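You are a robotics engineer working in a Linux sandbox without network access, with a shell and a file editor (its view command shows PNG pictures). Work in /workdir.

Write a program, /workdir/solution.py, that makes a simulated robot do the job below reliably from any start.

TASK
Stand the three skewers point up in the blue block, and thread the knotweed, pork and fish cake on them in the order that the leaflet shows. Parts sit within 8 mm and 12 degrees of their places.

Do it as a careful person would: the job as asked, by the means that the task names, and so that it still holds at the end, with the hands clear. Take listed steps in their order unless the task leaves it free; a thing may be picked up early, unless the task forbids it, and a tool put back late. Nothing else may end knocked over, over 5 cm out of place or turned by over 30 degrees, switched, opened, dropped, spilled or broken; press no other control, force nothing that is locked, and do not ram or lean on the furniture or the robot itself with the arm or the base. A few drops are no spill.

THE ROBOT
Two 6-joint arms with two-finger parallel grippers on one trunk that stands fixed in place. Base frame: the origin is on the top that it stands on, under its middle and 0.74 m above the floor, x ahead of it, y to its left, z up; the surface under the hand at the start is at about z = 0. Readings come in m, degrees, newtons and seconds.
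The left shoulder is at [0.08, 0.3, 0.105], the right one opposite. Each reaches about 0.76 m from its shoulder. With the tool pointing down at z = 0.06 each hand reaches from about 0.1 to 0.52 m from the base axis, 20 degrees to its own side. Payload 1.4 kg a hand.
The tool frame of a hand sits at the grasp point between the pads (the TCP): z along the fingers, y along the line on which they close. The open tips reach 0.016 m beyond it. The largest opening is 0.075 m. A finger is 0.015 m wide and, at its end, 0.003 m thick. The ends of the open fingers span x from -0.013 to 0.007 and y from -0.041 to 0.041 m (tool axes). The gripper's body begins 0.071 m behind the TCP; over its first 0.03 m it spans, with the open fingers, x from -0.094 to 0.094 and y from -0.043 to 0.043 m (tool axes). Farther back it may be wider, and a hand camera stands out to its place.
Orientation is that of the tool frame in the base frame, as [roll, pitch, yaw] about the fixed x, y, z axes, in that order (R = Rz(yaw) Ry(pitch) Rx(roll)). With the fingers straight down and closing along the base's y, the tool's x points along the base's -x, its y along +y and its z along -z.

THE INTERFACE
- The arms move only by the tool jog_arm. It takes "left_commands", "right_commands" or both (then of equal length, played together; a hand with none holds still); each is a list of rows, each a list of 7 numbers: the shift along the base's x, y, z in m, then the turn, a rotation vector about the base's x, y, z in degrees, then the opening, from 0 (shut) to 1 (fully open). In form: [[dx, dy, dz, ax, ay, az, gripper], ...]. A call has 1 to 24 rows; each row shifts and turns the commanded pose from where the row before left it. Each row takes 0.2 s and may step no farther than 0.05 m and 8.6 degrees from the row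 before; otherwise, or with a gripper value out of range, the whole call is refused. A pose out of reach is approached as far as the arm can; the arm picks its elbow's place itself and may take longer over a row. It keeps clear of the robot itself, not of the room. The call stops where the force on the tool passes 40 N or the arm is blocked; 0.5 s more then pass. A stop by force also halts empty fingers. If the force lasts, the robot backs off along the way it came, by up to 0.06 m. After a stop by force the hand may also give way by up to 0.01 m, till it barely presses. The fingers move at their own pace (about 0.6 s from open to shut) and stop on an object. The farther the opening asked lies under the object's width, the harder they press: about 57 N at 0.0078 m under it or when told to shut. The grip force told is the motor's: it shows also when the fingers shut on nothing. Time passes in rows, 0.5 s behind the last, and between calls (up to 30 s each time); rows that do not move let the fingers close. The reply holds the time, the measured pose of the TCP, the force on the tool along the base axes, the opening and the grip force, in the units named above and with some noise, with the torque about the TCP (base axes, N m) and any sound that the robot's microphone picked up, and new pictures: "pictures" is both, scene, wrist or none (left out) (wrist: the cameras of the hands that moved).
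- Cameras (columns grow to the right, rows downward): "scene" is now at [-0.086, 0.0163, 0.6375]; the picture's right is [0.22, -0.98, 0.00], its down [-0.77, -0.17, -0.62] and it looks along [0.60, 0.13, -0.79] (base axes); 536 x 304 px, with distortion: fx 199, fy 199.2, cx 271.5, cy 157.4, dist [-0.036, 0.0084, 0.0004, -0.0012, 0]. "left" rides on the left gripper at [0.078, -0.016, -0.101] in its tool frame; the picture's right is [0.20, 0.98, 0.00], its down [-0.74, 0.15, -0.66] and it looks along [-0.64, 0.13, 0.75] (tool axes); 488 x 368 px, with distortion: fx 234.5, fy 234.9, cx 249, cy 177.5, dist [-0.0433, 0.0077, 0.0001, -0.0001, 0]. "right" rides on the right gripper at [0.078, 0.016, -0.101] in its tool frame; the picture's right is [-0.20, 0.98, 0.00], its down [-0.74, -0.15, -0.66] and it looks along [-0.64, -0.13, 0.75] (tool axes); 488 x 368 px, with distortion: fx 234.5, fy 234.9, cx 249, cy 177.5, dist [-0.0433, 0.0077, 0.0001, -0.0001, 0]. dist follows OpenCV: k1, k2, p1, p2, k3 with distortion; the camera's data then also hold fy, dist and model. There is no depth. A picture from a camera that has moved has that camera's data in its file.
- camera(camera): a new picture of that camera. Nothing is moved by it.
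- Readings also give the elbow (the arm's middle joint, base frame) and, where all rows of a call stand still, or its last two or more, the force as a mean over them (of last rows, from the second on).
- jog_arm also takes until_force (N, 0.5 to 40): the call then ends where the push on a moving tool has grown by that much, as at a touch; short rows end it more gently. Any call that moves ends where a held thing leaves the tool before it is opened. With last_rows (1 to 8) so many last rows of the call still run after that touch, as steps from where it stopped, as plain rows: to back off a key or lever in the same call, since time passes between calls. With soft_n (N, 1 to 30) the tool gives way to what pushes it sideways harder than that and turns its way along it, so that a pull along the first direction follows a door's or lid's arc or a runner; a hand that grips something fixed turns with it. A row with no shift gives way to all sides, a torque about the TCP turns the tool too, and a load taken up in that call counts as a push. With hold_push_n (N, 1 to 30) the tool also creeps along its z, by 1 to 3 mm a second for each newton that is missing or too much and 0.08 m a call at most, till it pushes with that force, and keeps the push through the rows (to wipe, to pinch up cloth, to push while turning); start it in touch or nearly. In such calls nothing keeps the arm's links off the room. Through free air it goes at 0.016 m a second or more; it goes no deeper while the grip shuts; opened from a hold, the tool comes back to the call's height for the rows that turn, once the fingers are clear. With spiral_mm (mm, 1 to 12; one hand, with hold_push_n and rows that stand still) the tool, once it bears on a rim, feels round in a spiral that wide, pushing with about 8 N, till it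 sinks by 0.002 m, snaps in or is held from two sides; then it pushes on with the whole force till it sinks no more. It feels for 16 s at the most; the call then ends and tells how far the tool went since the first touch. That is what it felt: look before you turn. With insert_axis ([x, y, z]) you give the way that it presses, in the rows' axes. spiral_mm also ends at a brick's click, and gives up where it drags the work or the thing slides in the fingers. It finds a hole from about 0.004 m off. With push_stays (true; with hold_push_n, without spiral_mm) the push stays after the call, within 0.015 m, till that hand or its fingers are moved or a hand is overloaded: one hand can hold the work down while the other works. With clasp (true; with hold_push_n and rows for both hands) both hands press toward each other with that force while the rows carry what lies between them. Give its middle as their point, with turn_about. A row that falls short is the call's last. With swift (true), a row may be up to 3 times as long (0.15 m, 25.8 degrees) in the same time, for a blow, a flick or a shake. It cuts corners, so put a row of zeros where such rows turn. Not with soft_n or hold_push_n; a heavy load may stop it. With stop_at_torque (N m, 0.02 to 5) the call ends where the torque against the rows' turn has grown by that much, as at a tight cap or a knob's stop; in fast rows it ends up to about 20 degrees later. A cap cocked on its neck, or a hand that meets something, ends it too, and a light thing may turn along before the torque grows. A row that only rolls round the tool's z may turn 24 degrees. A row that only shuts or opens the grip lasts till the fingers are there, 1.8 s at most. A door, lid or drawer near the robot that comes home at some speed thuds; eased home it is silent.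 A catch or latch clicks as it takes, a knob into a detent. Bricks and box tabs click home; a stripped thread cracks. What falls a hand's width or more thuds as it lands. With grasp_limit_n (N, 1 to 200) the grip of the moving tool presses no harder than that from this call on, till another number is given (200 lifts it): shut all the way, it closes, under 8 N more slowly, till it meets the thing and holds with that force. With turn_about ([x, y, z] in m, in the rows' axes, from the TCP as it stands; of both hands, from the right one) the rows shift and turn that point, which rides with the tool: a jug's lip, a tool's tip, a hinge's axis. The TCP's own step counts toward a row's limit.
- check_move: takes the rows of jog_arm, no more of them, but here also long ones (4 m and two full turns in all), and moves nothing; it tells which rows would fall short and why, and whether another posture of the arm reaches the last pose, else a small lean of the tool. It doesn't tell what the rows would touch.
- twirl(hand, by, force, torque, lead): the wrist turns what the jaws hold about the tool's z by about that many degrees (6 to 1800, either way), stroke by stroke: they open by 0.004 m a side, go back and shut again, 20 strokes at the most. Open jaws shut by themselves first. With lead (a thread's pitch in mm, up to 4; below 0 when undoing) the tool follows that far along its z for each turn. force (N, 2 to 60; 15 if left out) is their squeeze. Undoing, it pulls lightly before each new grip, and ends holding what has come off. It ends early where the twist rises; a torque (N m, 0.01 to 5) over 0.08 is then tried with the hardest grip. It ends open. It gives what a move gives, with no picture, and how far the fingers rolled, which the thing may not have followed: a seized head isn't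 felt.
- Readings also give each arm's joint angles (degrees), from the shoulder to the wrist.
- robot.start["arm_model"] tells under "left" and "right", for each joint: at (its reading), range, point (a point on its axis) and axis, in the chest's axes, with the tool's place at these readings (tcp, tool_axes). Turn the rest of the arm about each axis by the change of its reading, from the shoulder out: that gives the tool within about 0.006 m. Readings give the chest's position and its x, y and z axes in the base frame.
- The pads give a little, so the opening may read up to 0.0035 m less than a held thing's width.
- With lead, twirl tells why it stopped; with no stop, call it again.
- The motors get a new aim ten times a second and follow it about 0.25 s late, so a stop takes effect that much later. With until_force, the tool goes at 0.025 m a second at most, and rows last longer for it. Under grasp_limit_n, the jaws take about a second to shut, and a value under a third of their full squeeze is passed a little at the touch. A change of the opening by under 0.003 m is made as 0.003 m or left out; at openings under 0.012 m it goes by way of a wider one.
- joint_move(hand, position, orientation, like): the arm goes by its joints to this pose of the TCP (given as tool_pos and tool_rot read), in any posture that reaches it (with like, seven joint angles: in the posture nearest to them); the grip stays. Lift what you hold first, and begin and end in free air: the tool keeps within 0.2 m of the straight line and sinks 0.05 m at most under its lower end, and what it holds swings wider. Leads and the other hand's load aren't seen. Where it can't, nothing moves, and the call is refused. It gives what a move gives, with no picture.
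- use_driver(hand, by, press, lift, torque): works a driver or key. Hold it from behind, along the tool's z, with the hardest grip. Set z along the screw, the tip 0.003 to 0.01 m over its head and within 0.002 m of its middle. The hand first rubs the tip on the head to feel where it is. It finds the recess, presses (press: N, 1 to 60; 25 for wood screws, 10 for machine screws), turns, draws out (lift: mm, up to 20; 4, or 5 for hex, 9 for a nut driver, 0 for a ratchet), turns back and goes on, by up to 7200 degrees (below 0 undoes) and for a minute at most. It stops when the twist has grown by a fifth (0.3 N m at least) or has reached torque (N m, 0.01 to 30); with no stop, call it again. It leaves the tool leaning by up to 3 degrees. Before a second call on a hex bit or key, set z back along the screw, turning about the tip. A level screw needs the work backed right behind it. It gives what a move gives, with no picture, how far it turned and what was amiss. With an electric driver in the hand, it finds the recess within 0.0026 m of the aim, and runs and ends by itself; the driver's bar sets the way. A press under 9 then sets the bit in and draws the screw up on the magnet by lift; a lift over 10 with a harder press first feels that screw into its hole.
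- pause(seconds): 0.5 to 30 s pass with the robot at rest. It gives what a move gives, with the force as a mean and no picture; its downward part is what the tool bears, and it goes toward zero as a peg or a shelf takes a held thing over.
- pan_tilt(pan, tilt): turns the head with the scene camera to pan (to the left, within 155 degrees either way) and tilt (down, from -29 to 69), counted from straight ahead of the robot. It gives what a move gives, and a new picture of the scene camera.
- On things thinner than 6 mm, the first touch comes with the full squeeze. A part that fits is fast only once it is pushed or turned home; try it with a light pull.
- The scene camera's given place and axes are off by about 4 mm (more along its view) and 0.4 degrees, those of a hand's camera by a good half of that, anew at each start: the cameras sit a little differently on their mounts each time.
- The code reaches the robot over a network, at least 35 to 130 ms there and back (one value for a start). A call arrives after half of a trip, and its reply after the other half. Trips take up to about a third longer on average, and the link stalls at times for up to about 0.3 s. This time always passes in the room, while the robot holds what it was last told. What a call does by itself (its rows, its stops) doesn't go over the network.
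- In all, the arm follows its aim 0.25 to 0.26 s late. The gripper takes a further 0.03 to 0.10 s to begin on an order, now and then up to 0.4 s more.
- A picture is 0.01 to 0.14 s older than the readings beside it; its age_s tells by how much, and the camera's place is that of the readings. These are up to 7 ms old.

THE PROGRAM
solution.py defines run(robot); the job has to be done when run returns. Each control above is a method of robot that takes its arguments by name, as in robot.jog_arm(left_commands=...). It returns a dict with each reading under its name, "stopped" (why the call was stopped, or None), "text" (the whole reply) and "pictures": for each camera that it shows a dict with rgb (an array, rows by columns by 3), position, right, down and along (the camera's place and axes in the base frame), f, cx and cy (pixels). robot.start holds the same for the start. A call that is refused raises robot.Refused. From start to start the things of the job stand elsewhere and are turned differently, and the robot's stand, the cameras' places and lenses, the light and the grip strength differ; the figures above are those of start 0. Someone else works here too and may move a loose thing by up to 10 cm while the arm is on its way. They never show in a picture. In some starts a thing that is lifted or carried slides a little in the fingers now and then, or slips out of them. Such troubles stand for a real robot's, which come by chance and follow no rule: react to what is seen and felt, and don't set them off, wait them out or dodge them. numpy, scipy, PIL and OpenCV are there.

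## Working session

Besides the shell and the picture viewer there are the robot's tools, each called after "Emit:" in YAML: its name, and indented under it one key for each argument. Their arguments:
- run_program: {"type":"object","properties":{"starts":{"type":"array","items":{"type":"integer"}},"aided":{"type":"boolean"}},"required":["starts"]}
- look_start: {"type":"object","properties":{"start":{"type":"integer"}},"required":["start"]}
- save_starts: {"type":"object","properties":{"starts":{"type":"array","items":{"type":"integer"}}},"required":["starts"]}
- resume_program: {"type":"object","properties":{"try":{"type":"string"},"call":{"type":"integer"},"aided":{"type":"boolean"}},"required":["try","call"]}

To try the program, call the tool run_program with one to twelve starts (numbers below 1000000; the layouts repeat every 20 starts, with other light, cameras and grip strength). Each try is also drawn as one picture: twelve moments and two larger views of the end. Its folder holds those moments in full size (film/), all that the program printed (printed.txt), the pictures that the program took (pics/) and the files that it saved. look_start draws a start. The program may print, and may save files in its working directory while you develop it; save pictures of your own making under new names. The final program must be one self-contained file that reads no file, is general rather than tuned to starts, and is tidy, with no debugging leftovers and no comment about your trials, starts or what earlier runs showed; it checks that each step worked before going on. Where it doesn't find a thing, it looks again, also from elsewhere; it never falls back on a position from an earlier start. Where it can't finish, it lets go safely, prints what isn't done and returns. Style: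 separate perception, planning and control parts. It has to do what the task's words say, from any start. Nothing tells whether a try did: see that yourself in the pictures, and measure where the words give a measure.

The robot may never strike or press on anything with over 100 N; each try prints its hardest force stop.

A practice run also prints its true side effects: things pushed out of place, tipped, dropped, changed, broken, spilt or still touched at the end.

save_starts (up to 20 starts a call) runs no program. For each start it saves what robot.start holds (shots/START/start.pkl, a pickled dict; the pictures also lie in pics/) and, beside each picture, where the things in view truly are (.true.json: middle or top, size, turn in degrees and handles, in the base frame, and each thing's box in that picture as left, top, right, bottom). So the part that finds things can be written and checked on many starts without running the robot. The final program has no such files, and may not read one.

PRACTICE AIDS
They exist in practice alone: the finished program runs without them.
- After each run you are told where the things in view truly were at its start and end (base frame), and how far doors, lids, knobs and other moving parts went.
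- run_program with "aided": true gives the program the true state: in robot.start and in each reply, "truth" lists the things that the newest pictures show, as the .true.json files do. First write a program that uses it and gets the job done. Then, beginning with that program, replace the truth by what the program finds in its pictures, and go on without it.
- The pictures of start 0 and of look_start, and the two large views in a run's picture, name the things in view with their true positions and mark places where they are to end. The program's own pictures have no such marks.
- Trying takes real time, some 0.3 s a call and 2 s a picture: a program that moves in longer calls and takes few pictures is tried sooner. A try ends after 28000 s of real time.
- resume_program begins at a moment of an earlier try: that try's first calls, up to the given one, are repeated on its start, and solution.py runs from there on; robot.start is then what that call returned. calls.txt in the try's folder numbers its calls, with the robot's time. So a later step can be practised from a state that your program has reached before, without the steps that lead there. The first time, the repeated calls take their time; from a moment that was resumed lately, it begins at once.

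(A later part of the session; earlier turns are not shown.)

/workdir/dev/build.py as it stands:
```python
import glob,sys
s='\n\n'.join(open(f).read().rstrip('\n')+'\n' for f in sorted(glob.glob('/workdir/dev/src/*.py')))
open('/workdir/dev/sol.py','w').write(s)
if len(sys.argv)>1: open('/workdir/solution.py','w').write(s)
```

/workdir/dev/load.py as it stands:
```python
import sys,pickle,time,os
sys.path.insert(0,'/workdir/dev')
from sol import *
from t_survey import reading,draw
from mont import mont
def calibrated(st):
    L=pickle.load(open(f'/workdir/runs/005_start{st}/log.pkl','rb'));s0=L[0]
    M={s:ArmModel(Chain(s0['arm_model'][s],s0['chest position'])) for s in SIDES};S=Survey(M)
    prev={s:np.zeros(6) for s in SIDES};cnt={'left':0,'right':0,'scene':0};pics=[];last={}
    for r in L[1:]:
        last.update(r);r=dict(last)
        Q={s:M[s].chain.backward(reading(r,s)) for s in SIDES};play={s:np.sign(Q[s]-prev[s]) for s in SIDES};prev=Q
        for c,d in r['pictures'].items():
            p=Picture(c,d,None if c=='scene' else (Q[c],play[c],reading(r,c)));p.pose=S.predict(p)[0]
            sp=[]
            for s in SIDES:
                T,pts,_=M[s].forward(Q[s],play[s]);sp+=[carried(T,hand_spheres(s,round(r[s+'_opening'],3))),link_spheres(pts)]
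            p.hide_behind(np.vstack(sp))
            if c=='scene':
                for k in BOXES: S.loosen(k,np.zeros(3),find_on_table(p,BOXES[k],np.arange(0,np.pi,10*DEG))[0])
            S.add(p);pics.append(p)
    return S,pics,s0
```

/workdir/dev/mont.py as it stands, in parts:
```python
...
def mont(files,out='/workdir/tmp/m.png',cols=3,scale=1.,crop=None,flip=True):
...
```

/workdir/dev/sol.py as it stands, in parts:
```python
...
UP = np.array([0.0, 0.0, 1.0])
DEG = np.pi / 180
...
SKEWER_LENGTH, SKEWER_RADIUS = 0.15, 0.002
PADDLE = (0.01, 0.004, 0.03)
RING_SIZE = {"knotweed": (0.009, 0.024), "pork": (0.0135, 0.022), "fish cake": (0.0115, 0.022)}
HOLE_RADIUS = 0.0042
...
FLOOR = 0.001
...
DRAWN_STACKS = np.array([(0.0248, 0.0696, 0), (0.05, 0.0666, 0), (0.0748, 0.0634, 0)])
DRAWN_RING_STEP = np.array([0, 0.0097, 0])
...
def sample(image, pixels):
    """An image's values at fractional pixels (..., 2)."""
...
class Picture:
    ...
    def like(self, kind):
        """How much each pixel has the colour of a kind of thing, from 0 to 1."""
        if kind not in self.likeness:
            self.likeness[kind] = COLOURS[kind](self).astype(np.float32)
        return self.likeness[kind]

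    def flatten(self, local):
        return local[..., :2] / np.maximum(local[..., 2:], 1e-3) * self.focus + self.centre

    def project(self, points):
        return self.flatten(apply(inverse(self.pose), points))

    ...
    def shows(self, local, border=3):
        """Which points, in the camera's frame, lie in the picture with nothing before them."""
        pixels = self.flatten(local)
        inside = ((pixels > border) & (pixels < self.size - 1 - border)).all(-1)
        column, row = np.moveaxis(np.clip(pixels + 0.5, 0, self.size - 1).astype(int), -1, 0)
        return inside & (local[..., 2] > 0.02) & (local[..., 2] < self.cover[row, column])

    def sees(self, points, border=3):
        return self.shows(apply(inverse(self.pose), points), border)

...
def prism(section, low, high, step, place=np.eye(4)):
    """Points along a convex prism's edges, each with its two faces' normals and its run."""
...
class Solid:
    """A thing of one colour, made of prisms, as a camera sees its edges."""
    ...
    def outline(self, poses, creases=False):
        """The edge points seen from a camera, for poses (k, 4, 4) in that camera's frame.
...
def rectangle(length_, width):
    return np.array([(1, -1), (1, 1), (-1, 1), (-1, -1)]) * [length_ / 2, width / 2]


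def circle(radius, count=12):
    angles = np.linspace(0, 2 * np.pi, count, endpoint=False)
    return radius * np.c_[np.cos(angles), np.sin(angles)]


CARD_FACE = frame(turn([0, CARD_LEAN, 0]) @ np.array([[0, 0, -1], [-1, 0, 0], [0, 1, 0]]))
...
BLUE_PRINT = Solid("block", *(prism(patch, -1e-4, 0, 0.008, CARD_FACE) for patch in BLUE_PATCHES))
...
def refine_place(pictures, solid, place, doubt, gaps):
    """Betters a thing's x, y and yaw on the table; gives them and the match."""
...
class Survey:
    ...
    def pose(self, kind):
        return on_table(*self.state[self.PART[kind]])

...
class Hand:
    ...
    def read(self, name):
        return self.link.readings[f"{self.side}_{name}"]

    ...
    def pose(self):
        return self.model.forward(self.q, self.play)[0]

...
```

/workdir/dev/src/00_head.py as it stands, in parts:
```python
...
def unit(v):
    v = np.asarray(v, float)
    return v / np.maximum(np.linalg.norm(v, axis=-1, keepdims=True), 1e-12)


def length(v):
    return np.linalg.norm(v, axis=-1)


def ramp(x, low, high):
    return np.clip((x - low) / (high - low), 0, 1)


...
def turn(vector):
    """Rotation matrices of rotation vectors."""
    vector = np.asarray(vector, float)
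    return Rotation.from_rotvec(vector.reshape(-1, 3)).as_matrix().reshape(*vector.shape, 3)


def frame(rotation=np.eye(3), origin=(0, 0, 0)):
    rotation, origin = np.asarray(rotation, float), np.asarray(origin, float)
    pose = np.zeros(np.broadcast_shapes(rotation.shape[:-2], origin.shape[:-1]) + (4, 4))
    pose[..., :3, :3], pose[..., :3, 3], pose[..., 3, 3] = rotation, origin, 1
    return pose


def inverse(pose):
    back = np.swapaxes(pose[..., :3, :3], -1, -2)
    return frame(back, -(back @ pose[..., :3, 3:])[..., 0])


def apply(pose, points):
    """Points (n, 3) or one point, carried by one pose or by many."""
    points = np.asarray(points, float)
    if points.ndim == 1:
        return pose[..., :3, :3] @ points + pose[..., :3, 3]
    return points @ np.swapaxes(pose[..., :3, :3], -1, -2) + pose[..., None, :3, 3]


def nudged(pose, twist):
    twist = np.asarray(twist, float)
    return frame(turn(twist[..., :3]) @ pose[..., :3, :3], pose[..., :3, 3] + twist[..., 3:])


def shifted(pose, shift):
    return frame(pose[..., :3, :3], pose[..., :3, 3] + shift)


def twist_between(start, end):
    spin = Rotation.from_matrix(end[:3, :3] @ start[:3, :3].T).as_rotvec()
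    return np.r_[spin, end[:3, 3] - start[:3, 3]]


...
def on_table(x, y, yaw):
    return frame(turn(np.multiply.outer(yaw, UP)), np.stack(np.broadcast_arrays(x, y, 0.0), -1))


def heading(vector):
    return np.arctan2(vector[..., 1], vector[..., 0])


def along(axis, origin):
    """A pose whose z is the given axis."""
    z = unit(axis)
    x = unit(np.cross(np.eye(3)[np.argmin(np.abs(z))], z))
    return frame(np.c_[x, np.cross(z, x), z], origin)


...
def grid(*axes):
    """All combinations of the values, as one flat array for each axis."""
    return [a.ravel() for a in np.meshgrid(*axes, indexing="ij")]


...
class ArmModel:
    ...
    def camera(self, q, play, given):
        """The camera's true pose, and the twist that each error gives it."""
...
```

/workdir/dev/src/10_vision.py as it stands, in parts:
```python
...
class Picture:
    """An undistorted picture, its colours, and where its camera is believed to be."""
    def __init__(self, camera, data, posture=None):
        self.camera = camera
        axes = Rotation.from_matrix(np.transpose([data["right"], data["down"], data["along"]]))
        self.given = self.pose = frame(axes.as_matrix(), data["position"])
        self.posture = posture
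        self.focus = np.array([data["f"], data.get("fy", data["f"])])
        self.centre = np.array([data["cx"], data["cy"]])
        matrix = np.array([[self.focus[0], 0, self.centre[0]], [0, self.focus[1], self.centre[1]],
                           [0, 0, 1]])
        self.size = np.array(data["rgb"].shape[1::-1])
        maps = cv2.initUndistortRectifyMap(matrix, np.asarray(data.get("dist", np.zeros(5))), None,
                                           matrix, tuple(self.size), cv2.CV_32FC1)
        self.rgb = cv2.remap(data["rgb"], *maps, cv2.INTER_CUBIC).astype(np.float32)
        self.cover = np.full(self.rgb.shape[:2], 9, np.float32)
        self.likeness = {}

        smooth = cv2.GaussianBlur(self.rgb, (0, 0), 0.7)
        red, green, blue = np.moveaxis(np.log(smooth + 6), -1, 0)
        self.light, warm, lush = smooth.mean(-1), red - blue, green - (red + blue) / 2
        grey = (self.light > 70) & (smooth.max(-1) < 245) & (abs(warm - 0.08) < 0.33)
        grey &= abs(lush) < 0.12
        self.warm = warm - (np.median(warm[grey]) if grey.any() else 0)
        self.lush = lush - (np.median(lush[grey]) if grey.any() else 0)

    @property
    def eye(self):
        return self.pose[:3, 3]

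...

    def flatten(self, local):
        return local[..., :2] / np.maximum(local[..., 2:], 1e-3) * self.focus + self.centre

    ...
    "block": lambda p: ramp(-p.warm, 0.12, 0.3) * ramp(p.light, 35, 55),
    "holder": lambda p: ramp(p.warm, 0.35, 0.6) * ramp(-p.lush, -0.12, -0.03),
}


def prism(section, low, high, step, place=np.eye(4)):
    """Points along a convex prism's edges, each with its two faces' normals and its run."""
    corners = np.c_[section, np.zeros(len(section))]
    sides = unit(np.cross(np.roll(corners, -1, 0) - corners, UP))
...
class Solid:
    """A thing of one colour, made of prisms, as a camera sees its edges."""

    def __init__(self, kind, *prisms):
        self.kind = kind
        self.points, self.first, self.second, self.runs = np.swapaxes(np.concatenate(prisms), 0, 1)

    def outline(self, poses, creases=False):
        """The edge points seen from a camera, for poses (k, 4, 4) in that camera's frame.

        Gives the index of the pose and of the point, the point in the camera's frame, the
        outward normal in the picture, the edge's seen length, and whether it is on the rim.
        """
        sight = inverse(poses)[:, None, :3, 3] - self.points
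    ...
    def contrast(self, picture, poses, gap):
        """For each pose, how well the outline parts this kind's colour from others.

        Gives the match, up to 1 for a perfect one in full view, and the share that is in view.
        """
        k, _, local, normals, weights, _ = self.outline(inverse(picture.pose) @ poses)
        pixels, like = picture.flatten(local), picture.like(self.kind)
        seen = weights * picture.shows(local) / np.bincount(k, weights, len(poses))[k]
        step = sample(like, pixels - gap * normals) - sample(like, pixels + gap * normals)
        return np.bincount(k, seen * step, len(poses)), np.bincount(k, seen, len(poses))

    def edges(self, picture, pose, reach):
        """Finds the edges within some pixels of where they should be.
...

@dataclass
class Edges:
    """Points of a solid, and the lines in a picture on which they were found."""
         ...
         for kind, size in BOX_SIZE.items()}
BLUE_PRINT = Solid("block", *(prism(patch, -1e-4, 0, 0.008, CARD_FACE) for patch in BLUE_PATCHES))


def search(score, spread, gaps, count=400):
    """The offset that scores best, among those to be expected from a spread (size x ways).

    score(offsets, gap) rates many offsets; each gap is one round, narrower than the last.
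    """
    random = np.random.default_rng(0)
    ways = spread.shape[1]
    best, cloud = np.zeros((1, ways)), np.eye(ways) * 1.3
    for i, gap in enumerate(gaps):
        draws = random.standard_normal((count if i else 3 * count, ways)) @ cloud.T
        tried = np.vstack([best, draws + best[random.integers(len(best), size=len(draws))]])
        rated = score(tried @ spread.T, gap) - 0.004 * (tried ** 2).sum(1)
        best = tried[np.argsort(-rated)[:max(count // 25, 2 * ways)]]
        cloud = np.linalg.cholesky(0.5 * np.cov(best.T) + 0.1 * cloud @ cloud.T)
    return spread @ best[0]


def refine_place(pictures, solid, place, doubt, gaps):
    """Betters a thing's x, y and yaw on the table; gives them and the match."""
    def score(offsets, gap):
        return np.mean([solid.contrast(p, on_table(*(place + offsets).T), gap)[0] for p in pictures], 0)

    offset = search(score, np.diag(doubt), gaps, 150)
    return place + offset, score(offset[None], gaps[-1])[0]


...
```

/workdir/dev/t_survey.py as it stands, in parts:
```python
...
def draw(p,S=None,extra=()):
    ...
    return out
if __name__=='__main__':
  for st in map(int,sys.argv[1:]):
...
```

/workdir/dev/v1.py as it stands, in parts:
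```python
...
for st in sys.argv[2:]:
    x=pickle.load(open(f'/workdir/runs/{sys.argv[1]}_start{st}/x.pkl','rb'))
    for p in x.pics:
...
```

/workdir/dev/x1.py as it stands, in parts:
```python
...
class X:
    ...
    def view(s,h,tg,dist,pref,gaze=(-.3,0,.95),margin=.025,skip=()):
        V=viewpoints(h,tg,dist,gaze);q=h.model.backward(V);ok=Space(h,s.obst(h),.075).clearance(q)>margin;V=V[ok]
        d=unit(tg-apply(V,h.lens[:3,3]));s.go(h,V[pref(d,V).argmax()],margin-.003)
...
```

View /workdir/tmp/m.png

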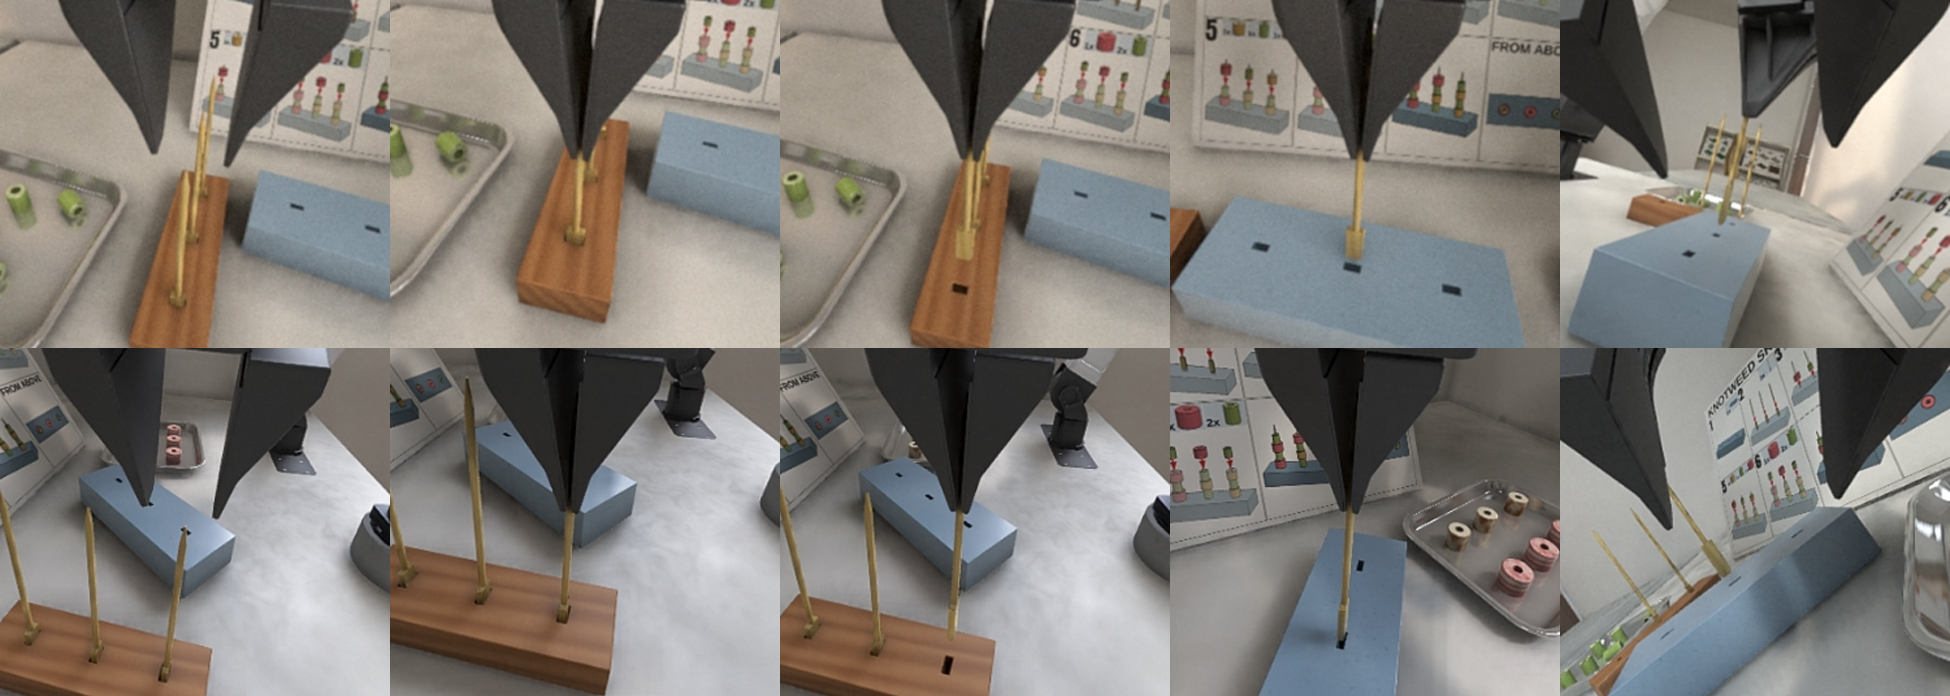

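```bash
cd /workdir && cat > dev/v2.py <<'E'
from load import *
import x1
def zoom(p,centre,solids=(),half=(30,45),k=6,like=None):
    c=np.round(p.project(centre)).astype(int);M=np.array([[-k,0,k*(c[0]+half[0])],[0,-k,k*(c[1]+half[1])]],float)
    src=p.rgb if like is None else np.repeat(p.like(like)[...,None]*255,3,2)
    im=np.clip(cv2.warpAffine(src,M,(2*k*half[0],2*k*half[1]),flags=cv2.INTER_CUBIC),0,255).astype(np.uint8)[...,::-1].copy()
    for so,po in solids:
        _,n,loc,*_=so.outline((inverse(p.pose)@po)[None])
        for u,v in zip(p.flatten(loc),p.shows(loc)): cv2.circle(im,tuple(((M@[*u,1])*16).astype(int)),16,(0,0,255) if v else (255,0,255),-1,cv2.LINE_AA,4)
    return im
if __name__=='__main__':
  SK=Solid('skewer',prism(rectangle(.01,.004),0,.03,.003),prism(circle(.002,8),.03,.14,.004))
  ims=[]
  for st in sys.argv[2:]:
    x=pickle.load(open(f'/workdir/runs/{sys.argv[1]}_start{st}/x.pkl','rb'))
    for p in x.pics:
        if p.tag in('shut','lift','hover','obs'):
            K=p.tools['left']@inverse(x.G)
            ims.append(zoom(p,apply(K,[0,0,.02]),[(SK,K)],(25,42),6))
        if p.tag=='pre':
            K=p.boxes['holder']@frame(turn([0,0,np.pi/2]),[(x.i-1)*.05,0,.006]);ims.append(zoom(p,apply(K,[0,0,.13]),[(SK,K)],(25,42),6))
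  mont(ims,'/workdir/tmp/m.png',5,1)
E
cd dev; python3 v2.py 006 1 2
```

```text
(no output)
```

View /workdir/tmp/m.png

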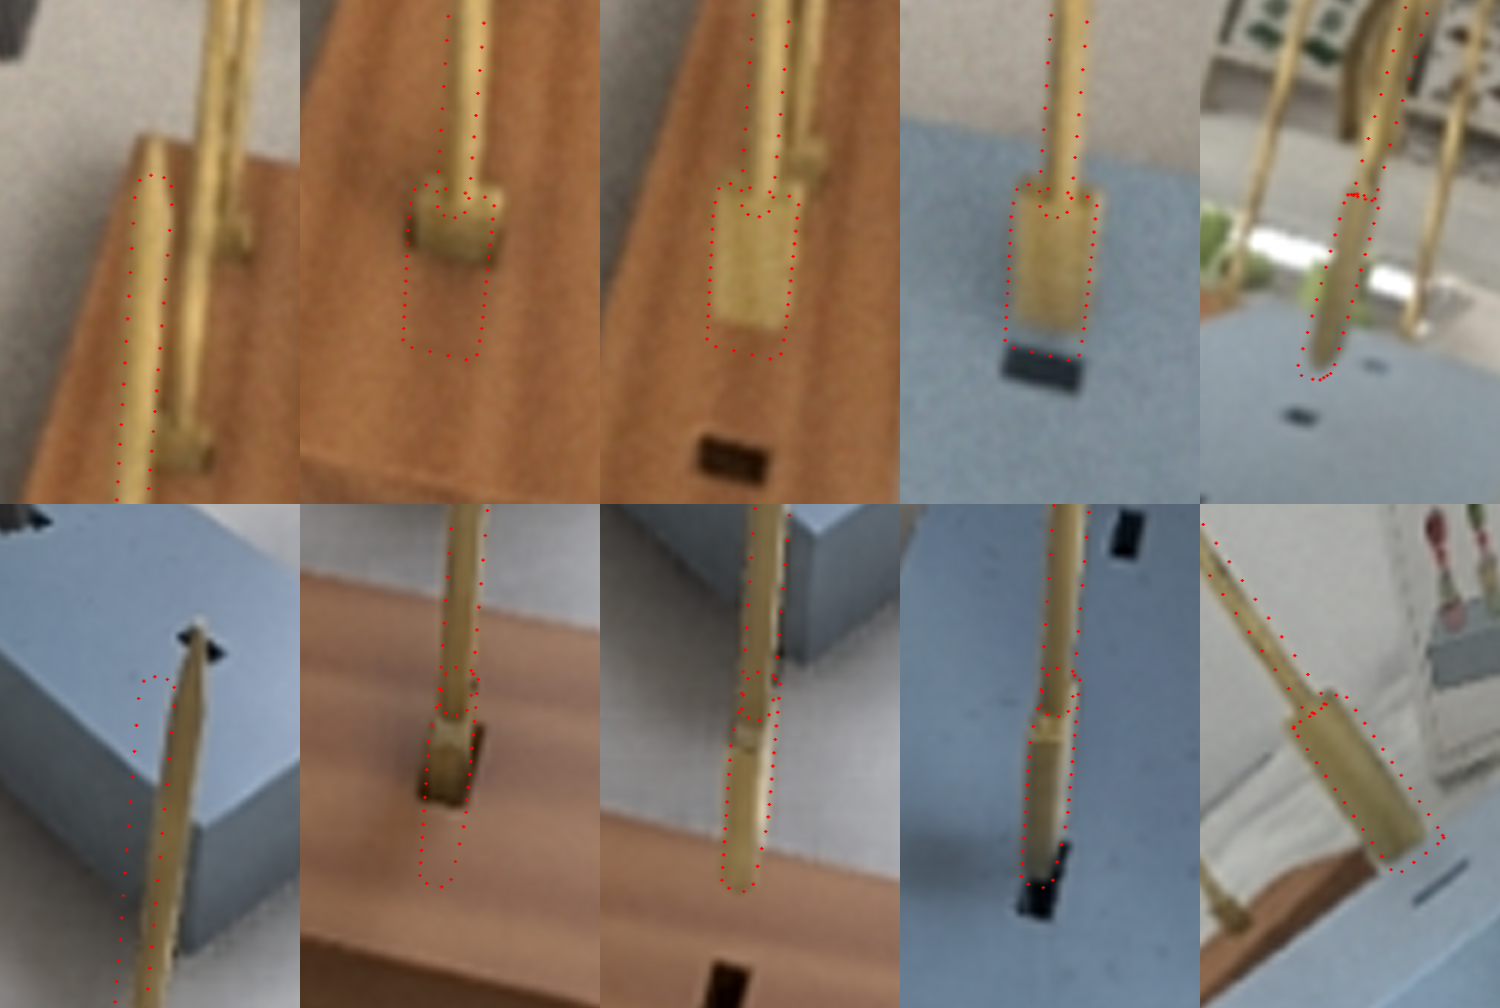

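```bash
cd /workdir && cat > dev/v3.py <<'E'
from load import *
import x1
ims=[]
for st in sys.argv[2:]:
    x=pickle.load(open(f'/workdir/runs/{sys.argv[1]}_start{st}/x.pkl','rb'))
    for p in x.pics:
        if p.tag in('tray','card'):
            ims.append(np.clip(p.rgb,0,255).astype(np.uint8)[::-1,::-1,::-1][130:368,70:420].copy())
    for p in x.pics:
        if p.tag in('tray','card'):
            ims.append(np.clip(np.dstack([128-p.warm*150,128+p.lush*300,128+p.warm*150-p.lush*300]),0,255).astype(np.uint8)[::-1,::-1][130:368,70:420].copy())
mont(ims,'/workdir/tmp/m.png',5,1.1)
E
cd dev; python3 v3.py 006 1 2
```

```text
(no output)
```

View /workdir/tmp/m.png

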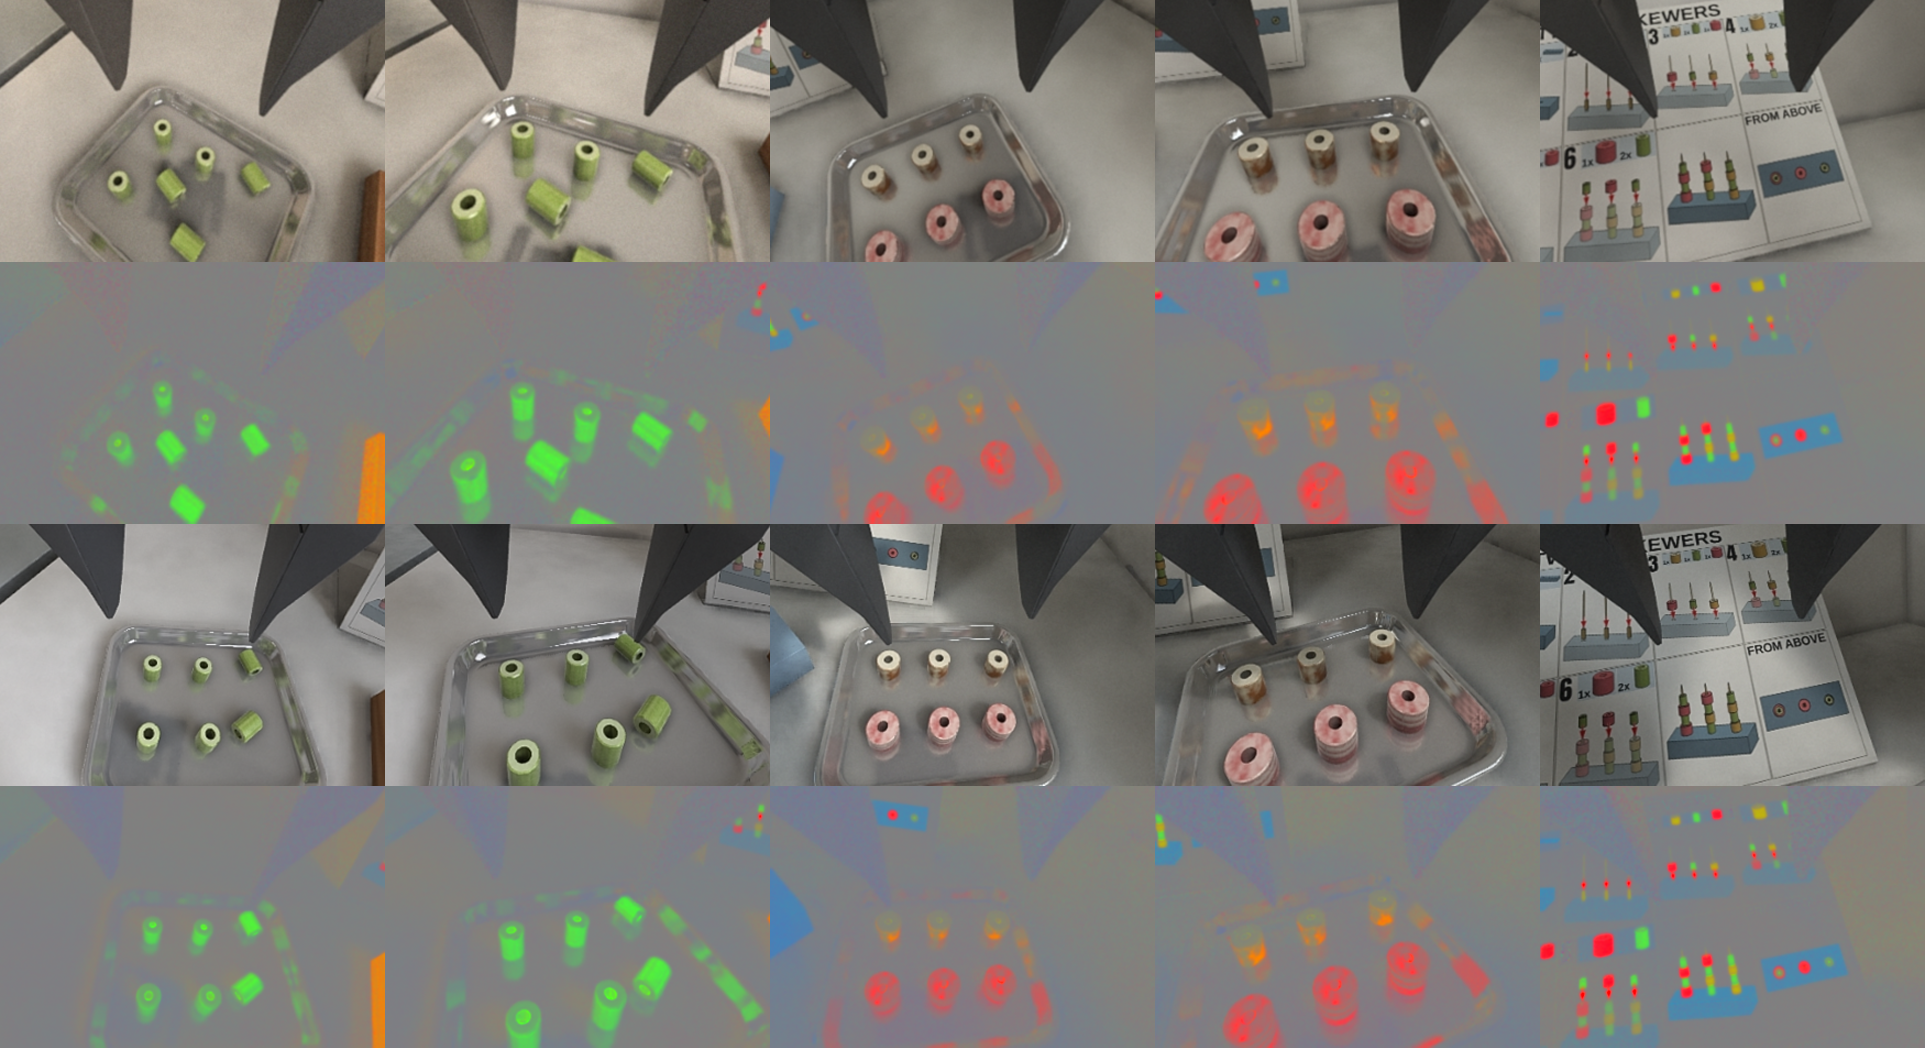

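```bash
cd /workdir && cat > dev/t_col.py <<'E'
from load import *
import x1,glob
def st(name,w,l,li):
    h=np.degrees(np.arctan2(l,w));c=np.hypot(w,l)
    print(f'{name:22s} n={len(w):4d} hue',np.percentile(h,[5,25,50,75,95]).round(),'chroma',np.percentile(c,[5,25,50,75,95]).round(2),'light',np.percentile(li,[5,50,95]).round())
for s in(1,2):
    x=pickle.load(open(f'/workdir/runs/006_start{s}/x.pkl','rb'));B=x.S.pose('block');tb=[t for t in x.truth if 'block' in t['name']][0]
    off=(B[:3,3]-tb['centre'])*[1,1,0];print('offset',off*1000)
    for kind,(r,h) in RING_SIZE.items():
        for part in('cap','side','hole'):
            A=[]
            for p in x.pics:
                if p.tag!='tray': continue
                for t in x.truth:
                    if not t['name'].startswith(kind) or t['tilt']>10 or 'tray' in t['name']: continue
                    c=np.array(t['centre'])+off
                    if not p.sees(c,15): continue
                    g=np.stack(grid(np.arange(-5,5.1,.5),np.arange(-5,5.1,.5),[0]),-1)/1000
                    ring=np.c_[circle(1,16),np.zeros(16)]
                    sc=sample(p.light,p.project(c+UP*h/2+g[:,None]+ring*.0065)).mean(1)-sample(p.light,p.project(c+UP*h/2+g[:,None]+ring*.002)).mean(1)
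                    d=g[sc.argmax()];c=c+d
                    if part=='cap' and kind!='pork': print(d[:2]*1000,end='')
                    e=unit((p.eye-c)*[1,1,0])
                    P={'cap':c+UP*h/2+ring*(r+.004)/2,'hole':c+UP*h/2+ring*.002,'side':np.vstack([c+ring[ring@e>.5]*r+UP*z for z in(-.006,-.002,.002,.006)])}[part]
                    u=p.project(P);A.append([sample(m,u) for m in(p.warm,p.lush,p.light)])
            if part=='cap' and kind!='pork': print()
            st(kind+' '+part,*np.concatenate(A,1))
    for p in x.pics:
        if p.tag in('hover','lift'):
            K=p.tools['left']@inverse(x.G);u=p.project(apply(K,np.outer(np.linspace(.008,.07,40),UP)));st('skewer',*[sample(m,u) for m in(p.warm,p.lush,p.light)])
        if p.tag=='pre':
            u=p.project(apply(p.boxes['holder'],np.stack(grid(np.linspace(-.07,.07,10),[-.015,.015],[.026]),-1)));st('holder',*[sample(m,u) for m in(p.warm,p.lush,p.light)])
        if p.tag=='card':
            pl,m=refine_place([p],BLUE_PRINT,x.card,[.012,.012,.06],(8,6,4,3,2,1.5));print(pl-x.card,m)
            W=apply(on_table(*pl)@CARD_FACE,(DRAWN_STACKS[:,None]+np.arange(4)[:,None]*DRAWN_RING_STEP).reshape(-1,3));u=p.project(W)
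            w,l=sample(p.warm,u),sample(p.lush,u);print(np.degrees(np.arctan2(l,w)).round(),np.hypot(w,l))
E
cd dev; python3 t_col.py
```

```text
offset [-4.35  5.83 -0.  ]
[-1.5  2. ][-1.   1.5][1. 3.][1.  1.5]
knotweed cap           n=  64 hue [43. 44. 45. 46. 47.] chroma [0.16 0.16 0.18 0.2  0.22] light [170. 178. 188.]
knotweed side          n=  80 hue [40. 41. 42. 43. 46.] chroma [0.25 0.35 0.41 0.44 0.47] light [ 80. 112. 136.]
knotweed hole          n=  64 hue [32. 34. 35. 36. 36.] chroma [0.45 0.48 0.5  0.53 0.61] light [35. 50. 65.]
pork cap               n=  64 hue [-27. -26. -25. -24. -22.] chroma [0.18 0.21 0.27 0.35 0.47] light [115. 136. 154.]
pork side              n=  84 hue [-32. -29. -26. -24. -20.] chroma [0.12 0.15 0.16 0.19 0.29] light [ 63.  86. 100.]
pork hole              n=  64 hue [-24. -22. -20. -19. -16.] chroma [0.25 0.29 0.34 0.4  0.53] light [19. 37. 48.]
[ 1.5 -0.5][ 2.  -0.5][ 2.  -0.5][ 2.  -0.5][ 2. -1.][ 2.5 -1. ]
fish cake cap          n=  96 hue [11. 12. 13. 15. 16.] chroma [0.07 0.08 0.08 0.09 0.1 ] light [146. 159. 166.]
fish cake side         n= 136 hue [-5. -2. -0.  2.  5.] chroma [0.18 0.23 0.32 0.46 0.67] light [53. 75. 96.]
fish cake hole         n=  96 hue [ 8. 10. 11. 14. 16.] chroma [0.12 0.14 0.16 0.19 0.23] light [40. 55. 70.]
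[ 0.  0. -0.] 0.4072793313368728
[-32.  36. -32.  39.  38.  12.  37. -32.  11.  38.  12.  37.] [0.66 0.47 0.64 0.44 0.47 0.71 0.46 0.64 0.71 0.46 0.67 0.45]
holder                 n=  20 hue [-0.  1.  1.  3. 14.] chroma [0.6  0.68 0.69 0.74 0.81] light [ 89. 100. 138.]
skewer                 n=  40 hue [12. 14. 14. 15. 16.] chroma [0.48 0.5  0.53 0.6  0.64] light [121. 132. 153.]
skewer                 n=  40 hue [13. 14. 15. 15. 16.] chroma [0.42 0.45 0.47 0.5  0.54] light [107. 127. 146.]
offset [ 9.45 -2.04 -0.  ]
[-2.  1.][-1.5  2. ][-2.5  2. ][-2.  2.][-2.   1.5][-1.5  2. ][-1.5  2. ][-1.5  1.5]
knotweed cap           n= 128 hue [42. 43. 45. 46. 48.] chroma [0.16 0.18 0.19 0.21 0.23] light [154. 174. 190.]
knotweed side          n= 164 hue [40. 42. 44. 46. 49.] chroma [0.19 0.27 0.35 0.42 0.47] light [ 75. 100. 126.]
knotweed hole          n= 128 hue [34. 36. 37. 38. 39.] chroma [0.41 0.51 0.55 0.6  0.66] light [18. 35. 45.]
pork cap               n=  96 hue [-30. -29. -28. -27. -26.] chroma [0.16 0.18 0.24 0.31 0.42] light [138. 167. 193.]
pork side              n= 128 hue [-37. -32. -29. -26. -22.] chroma [0.1  0.14 0.17 0.22 0.31] light [ 73. 106. 139.]
pork hole              n=  96 hue [-30. -27. -25. -23. -21.] chroma [0.23 0.28 0.33 0.46 0.62] light [24. 44. 72.]
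[1.5 0.5][ 2.  -0.5][ 2.5 -0.5][1.5 0.5][2. 0.][ 2.  -1.5]
fish cake cap          n=  96 hue [11. 13. 14. 16. 19.] chroma [0.07 0.08 0.09 0.09 0.1 ] light [117. 182. 209.]
fish cake side         n= 124 hue [-4. -1.  0.  2.  6.] chroma [0.19 0.25 0.32 0.5  0.71] light [ 53.  85. 123.]
fish cake hole         n=  96 hue [10. 12. 13. 16. 22.] chroma [0.1  0.13 0.16 0.19 0.25] light [36. 55. 80.]
[-0.    0.   -0.01] 0.5812906762409203
[-32.  38. -33.  40.  40.  13.  39. -33.  13.  39.  12.  39.] [0.67 0.5  0.63 0.47 0.48 0.73 0.48 0.61 0.75 0.48 0.67 0.46]
holder                 n=  20 hue [-4. -2. -1.  0.  4.] chroma [0.45 0.54 0.6  0.64 0.67] light [ 91. 102. 115.]
skewer                 n=  40 hue [12. 12. 13. 13. 13.] chroma [0.45 0.51 0.53 0.54 0.57] light [ 85. 100. 114.]
skewer                 n=  40 hue [14. 15. 15. 15. 16.] chroma [0.32 0.4  0.43 0.45 0.52] light [ 83.  94. 112.]
```

```bash
cd /workdir && python3 - <<'E'
s=open('dev/src/10_vision.py').read()
s=s.replace('''        self.lush = lush - (np.median(lush[grey]) if grey.any() else 0)
''','''        self.lush = lush - (np.median(lush[grey]) if grey.any() else 0)
        self.tones = np.log(cv2.GaussianBlur(self.rgb, (0, 0), 0.5) + 25)
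''')
s=s.replace('''    def flatten(self, local):''','''    def tinted(self, hue, width, faint, full):
        off = abs(np.degrees(np.arctan2(self.lush, self.warm)) - hue)
        return ramp(np.hypot(self.lush, self.warm), faint, full) * ramp(-off, -2 * width, -width)

    def blue_print(self):
        paper = cv2.morphologyEx(self.light, cv2.MORPH_CLOSE, np.ones((41, 41)))
        return ramp(-self.warm, 0.02, 0.2) * ramp(1 - self.light / (paper + 1), 0.2, 0.4)

    def flatten(self, local):''')
s=s.replace('''ramp(-p.lush, -0.12, -0.03),
}''','''ramp(-p.lush, -0.12, -0.03),
    "leaflet": Picture.blue_print,
    "skewer": lambda p: p.tinted(15, 6, 0.08, 0.4),
    "knotweed": lambda p: p.tinted(43, 12, 0.05, 0.25),
    "pork": lambda p: p.tinted(-27, 10, 0.04, 0.18),
    "fish cake": lambda p: p.tinted(5, 12, 0.02, 0.15),
}''')
s=s.replace('Solid("block", *(prism(patch','Solid("leaflet", *(prism(patch')
s=s.replace('''        step = sample(like, pixels - gap * normals) - sample(like, pixels + gap * normals)
''','''        inner, outer = pixels - gap * normals, pixels + gap * normals
        step = sample(like, inner) - sample(like, outer)
        if self.SHARP:
            jump = length(sample(picture.tones, inner) - sample(picture.tones, outer)) / np.sqrt(gap)
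            coloured = np.sqrt(sample(like, pixels - max(gap, 1.5) * normals))
            step += self.SHARP * (1.4 * coloured * jump / (jump + 0.35) - step)
''')
s=s.replace('''as a camera sees its edges."""

''','''as a camera sees its edges."""

    SHARP = 0.0

''')
s=s.replace('''@dataclass
class Edges:''','''class Skewer(Solid):
    """A skewer from its foot along z, the wide side of its paddle along x."""

    SHARP = 0.5

    def __init__(self, low):
        paddle = [prism(rectangle(*PADDLE[:2]), 0, PADDLE[2], 0.0015)] if low < PADDLE[2] else []
        point = SKEWER_LENGTH - 0.008
        shaft = prism(circle(SKEWER_RADIUS, 8), max(low, PADDLE[2]), point, 0.005)
        shaft = shaft[abs(shaft[:, 1, 2]) < 0.5]
        tip = prism(circle(SKEWER_RADIUS / 2, 6), point, SKEWER_LENGTH - 0.001, 0.003)
        super().__init__("skewer", *paddle, shaft, tip[tip[:, 1, 2] > -0.5])


class Ring(Solid):
    """A ring about its middle, its hole along z."""

    SHARP = 0.5

    def __init__(self, kind):
        self.radius, self.height = RING_SIZE[kind]
        super().__init__(kind, prism(circle(self.radius), -self.height / 2, self.height / 2, 0.007))

    def hole(self, picture, poses):
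        """How much darker the hole is than the end that faces the camera."""
        local = inverse(picture.pose) @ poses
        facing = -(unit(local[:, :3, 3]) * local[:, :3, 2]).sum(-1)
        end = shifted(local, np.sign(facing)[:, None] * self.height / 2 * local[:, :3, 2])
        inner, outer = (apply(end, np.c_[circle(HOLE_RADIUS + d), np.zeros(12)]) for d in (-0.0014, 0.0016))
        dark, bright = (sample(picture.tones, picture.flatten(p)).mean(-1) for p in (inner, outer))
        coloured = np.sqrt(sample(picture.like(self.kind), picture.flatten(outer)))
        step = np.tanh(1.5 * (bright - dark)) * (0.4 + 0.6 * coloured) * picture.shows(outer)
        return step.mean(1), ramp(abs(facing), 0.15, 0.6)

    def contrast(self, picture, poses, gap):
        match, seen = super().contrast(picture, poses, gap)
        hole, shown = self.hole(picture, poses)
        return match + 0.4 * shown * (hole - match), seen


@dataclass
class Edges:''')
s=s.replace('''

def search(score''','''SOLIDS = {"skewer": Skewer(0), **{kind: Ring(kind) for kind in RING_SIZE}}


def search(score''').replace("BLUE_PATCHES))\n\nSOLIDS","BLUE_PATCHES))\nSOLIDS")
s=s.replace('''def refine_place(''','''def fit(pictures, solid, pose, pivot, doubt, gaps=(3, 2.5, 2, 1.5, 1.5, 1, 1, 1, 1)):
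    """Betters a thing's pose; gives it and the match where the thing is in view.

    doubt holds how far it may be turned about, and shifted along, the axes of the pivot pose.
    """
    def moved(twists):
        return nudged(pivot, twists) @ inverse(pivot) @ pose

    def score(twists, gap):
        return sum(solid.contrast(p, moved(twists), gap)[0] for p in pictures)

    spread = (np.kron(np.eye(2), pivot[:3, :3]) * doubt)[:, np.flatnonzero(doubt)]
    best = moved(search(score, spread, gaps, 50 * spread.shape[1]))
    return best, match_of(pictures, solid, best)


def match_of(pictures, solid, pose):
    match, seen = np.sum([solid.contrast(p, pose[None], 1.5) for p in pictures], 0)[:, 0]
    return match / max(seen, 0.25)


def find_rings(picture, kinds, floor=FLOOR):
    """Rings that stand or lie on a level, as (match, kind, pose), the best first."""
    found = []
    for kind in kinds:
        solid, ratio = SOLIDS[kind], picture.focus[0] / (picture.eye[2] - floor)
        like = cv2.blur(picture.like(kind), (int(0.01 * ratio) + 1,) * 2)
        spots = np.stack(grid(np.arange(0.02, 0.55, 0.003), np.arange(-0.62, 0.62, 0.003), [floor + 0.011]), -1)
        spots = spots[picture.sees(spots, 8) & (length(spots - picture.eye) < 0.45)]
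        filling = sample(like, picture.project(spots))
        spots = spots[np.argsort(-filling)[:min(3000, (filling > 0.3).sum())]] * [1, 1, 0]
        if not len(spots):
            continue
        stances = [frame(origin=UP * (floor + solid.height / 2))]
        stances += [along([np.cos(a), np.sin(a), 0], UP * (floor + solid.radius))
                    for a in np.arange(0, np.pi, 22.5 * DEG)]
        rated = np.array([solid.contrast(picture, shifted(stance, spots), 0.002 * ratio)[0] for stance in stances])
        for _ in range(9):
            centre = spots[rated.max(0).argmax()]
            near = np.where(length(spots - centre) < 0.012, rated, -1)
            if near.max() < 0.2:
                break
            for stance, spot in ((0, near[0].argmax()), np.unravel_index(near[1:].argmax() + len(spots), near.shape)):
                pose = shifted(stances[stance], spots[spot])
                pose, match = fit([picture], solid, pose, frame(origin=pose[:3, 3]),
                                  [0, 0, 12 * DEG * bool(stance), 0.002, 0.002, 0], (2, 1.5, 1, 1))
                found.append((match, kind, pose))
            rated[:, length(spots - centre) < 0.016] = -1
    kept = []
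    for match, kind, pose in sorted(found, key=lambda entry: -entry[0]):
        if all(length((pose - other)[:3, 3]) > 0.85 * (RING_SIZE[kind][0] + RING_SIZE[name][0])
               for _, name, other in kept):
            kept.append((match, kind, pose))
    return kept


def refine_place(''')
open('dev/src/10_vision.py','w').write(s)
E
python3 dev/build.py; cat > dev/t_rings.py <<'E'
from load import *
import x1
from v2 import zoom
def fix(p):
    p.tones=np.log(cv2.GaussianBlur(p.rgb,(0,0),0.5)+25);return p
if __name__=='__main__':
  ims=[];im2=[]
  for s in(1,2):
    x=pickle.load(open(f'/workdir/runs/006_start{s}/x.pkl','rb'))
    for p in x.pics:
        fix(p)
        if p.tag=='tray':
            t=time.time();F=find_rings(p,list(RING_SIZE))
            print(s,p.camera,round(time.time()-t,1),[(round(float(m),2),k[0],'S' if T[2,2]>.5 else round(np.degrees(heading(T[:3,2]))),*np.round(T[:2,3]*1000).astype(int).tolist()) for m,k,T in F[:9]])
            ims.append(draw(p,None,[(SOLIDS[k],T) for m,k,T in F if m>.4])[260:736,200:840])
    P=[p for p in x.pics if p.tag in('hover','obs')];T=P[0].tools['left'];K0=T@inverse(x.G);t=time.time()
    K,m=fit(P,SOLIDS['skewer'],K0,T,[.7*DEG,2*DEG,2*DEG,.002,.0007,.002]);print(m,time.time()-t,np.degrees(twist_between(K0,K)[:3]),twist_between(K0,K)[3:]*1000,(inverse(x.S.pose('block'))@K)[:3,3]*1000)
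    im2+=[zoom(p,apply(K,[0,0,.02]),[(SOLIDS['skewer'],K)],(53,39),6) for p in P]
  mont(ims+im2,'/workdir/tmp/m.png',4,.7)
E
export OPENBLAS_NUM_THREADS=1; cd dev; python3 t_rings.py
```

```text
1 left 0.5 [(0.66, 'k', 55, 338, 335), (0.65, 'k', 'S', 329, 384), (0.64, 'k', 'S', 269, 444), (0.62, 'k', 'S', 334, 437), (0.61, 'k', 70, 294, 403), (0.6, 'k', 84, 260, 366), (0.32, 'f', 50, 388, 227), (0.27, 'f', 45, 392, 194), (0.25, 'f', 80, 518, 255)]
1 left 0.6 [(0.7, 'k', 'S', 330, 384), (0.66, 'k', 'S', 336, 438), (0.64, 'k', 'S', 271, 445), (0.63, 'k', 57, 340, 335), (0.59, 'k', 70, 295, 403), (0.38, 'f', 63, 393, 223), (0.37, 'k', 23, 361, 448), (0.34, 'k', 56, 286, 462), (0.23, 'f', 67, 525, 250)]
1 right 0.5 [(0.95, 'p', 'S', 276, -142), (0.66, 'p', 'S', 276, -195), (0.65, 'p', 'S', 276, -247), (0.58, 'f', 'S', 339, -142), (0.57, 'f', 'S', 339, -194), (0.56, 'f', 'S', 340, -247)]
1 right 0.5 [(0.82, 'p', 'S', 275, -143), (0.77, 'p', 'S', 276, -195), (0.67, 'p', 'S', 276, -247), (0.62, 'f', 'S', 340, -195), (0.59, 'f', 'S', 340, -247), (0.59, 'f', 'S', 339, -143), (0.34, 'f', 9, 361, -192), (0.32, 'f', 13, 361, -247), (0.28, 'f', 22, 359, -134)]
0.5550825671153028 0.37020325660705566 [-0.48 -2.07  1.37] [ 1.25 -0.73  2.08] [-1.08 -1.23 49.22]
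2 left 0.6 [(0.73, 'k', 'S', 277, 321), (0.73, 'k', 'S', 317, 393), (0.73, 'k', 'S', 258, 369), (0.73, 'k', 'S', 336, 345), (0.7, 'k', 41, 372, 296), (0.68, 'k', 143, 303, 287), (0.41, 'f', 52, 389, 141), (0.38, 'k', 11, 357, 347), (0.35, 'k', 26, 335, 401)]
2 left 0.5 [(0.87, 'k', 'S', 258, 370), (0.73, 'k', 'S', 278, 321), (0.72, 'k', 'S', 318, 393), (0.71, 'k', 'S', 337, 345), (0.67, 'k', 144, 303, 288), (0.66, 'k', 39, 373, 295), (0.45, 'f', 51, 391, 139), (0.35, 'k', 119, 292, 309), (0.33, 'k', 23, 299, 227)]
2 right 0.5 [(0.76, 'p', 'S', 296, -305), (0.73, 'p', 'S', 292, -253), (0.69, 'p', 'S', 288, -201), (0.62, 'f', 'S', 358, -311), (0.59, 'f', 'S', 351, -195), (0.58, 'f', 'S', 355, -247), (0.27, 'f', 'S', 340, -304), (0.24, 'p', 4, 285, -349), (0.23, 'f', 91, 344, -329)]
2 right 0.5 [(0.87, 'p', 'S', 287, -201), (0.74, 'p', 'S', 296, -305), (0.73, 'p', 'S', 291, -253), (0.63, 'f', 'S', 358, -312), (0.63, 'f', 'S', 355, -247), (0.59, 'f', 'S', 351, -196), (0.36, 'f', -12, 380, -319), (0.34, 'f', 2, 377, -247), (0.33, 'f', 27, 371, -187)]
0.5886852574488403 0.32312560081481934 [-0.8   0.04  2.18] [-0.98  0.2  -0.16] [ 0.84  0.53 45.99]
```

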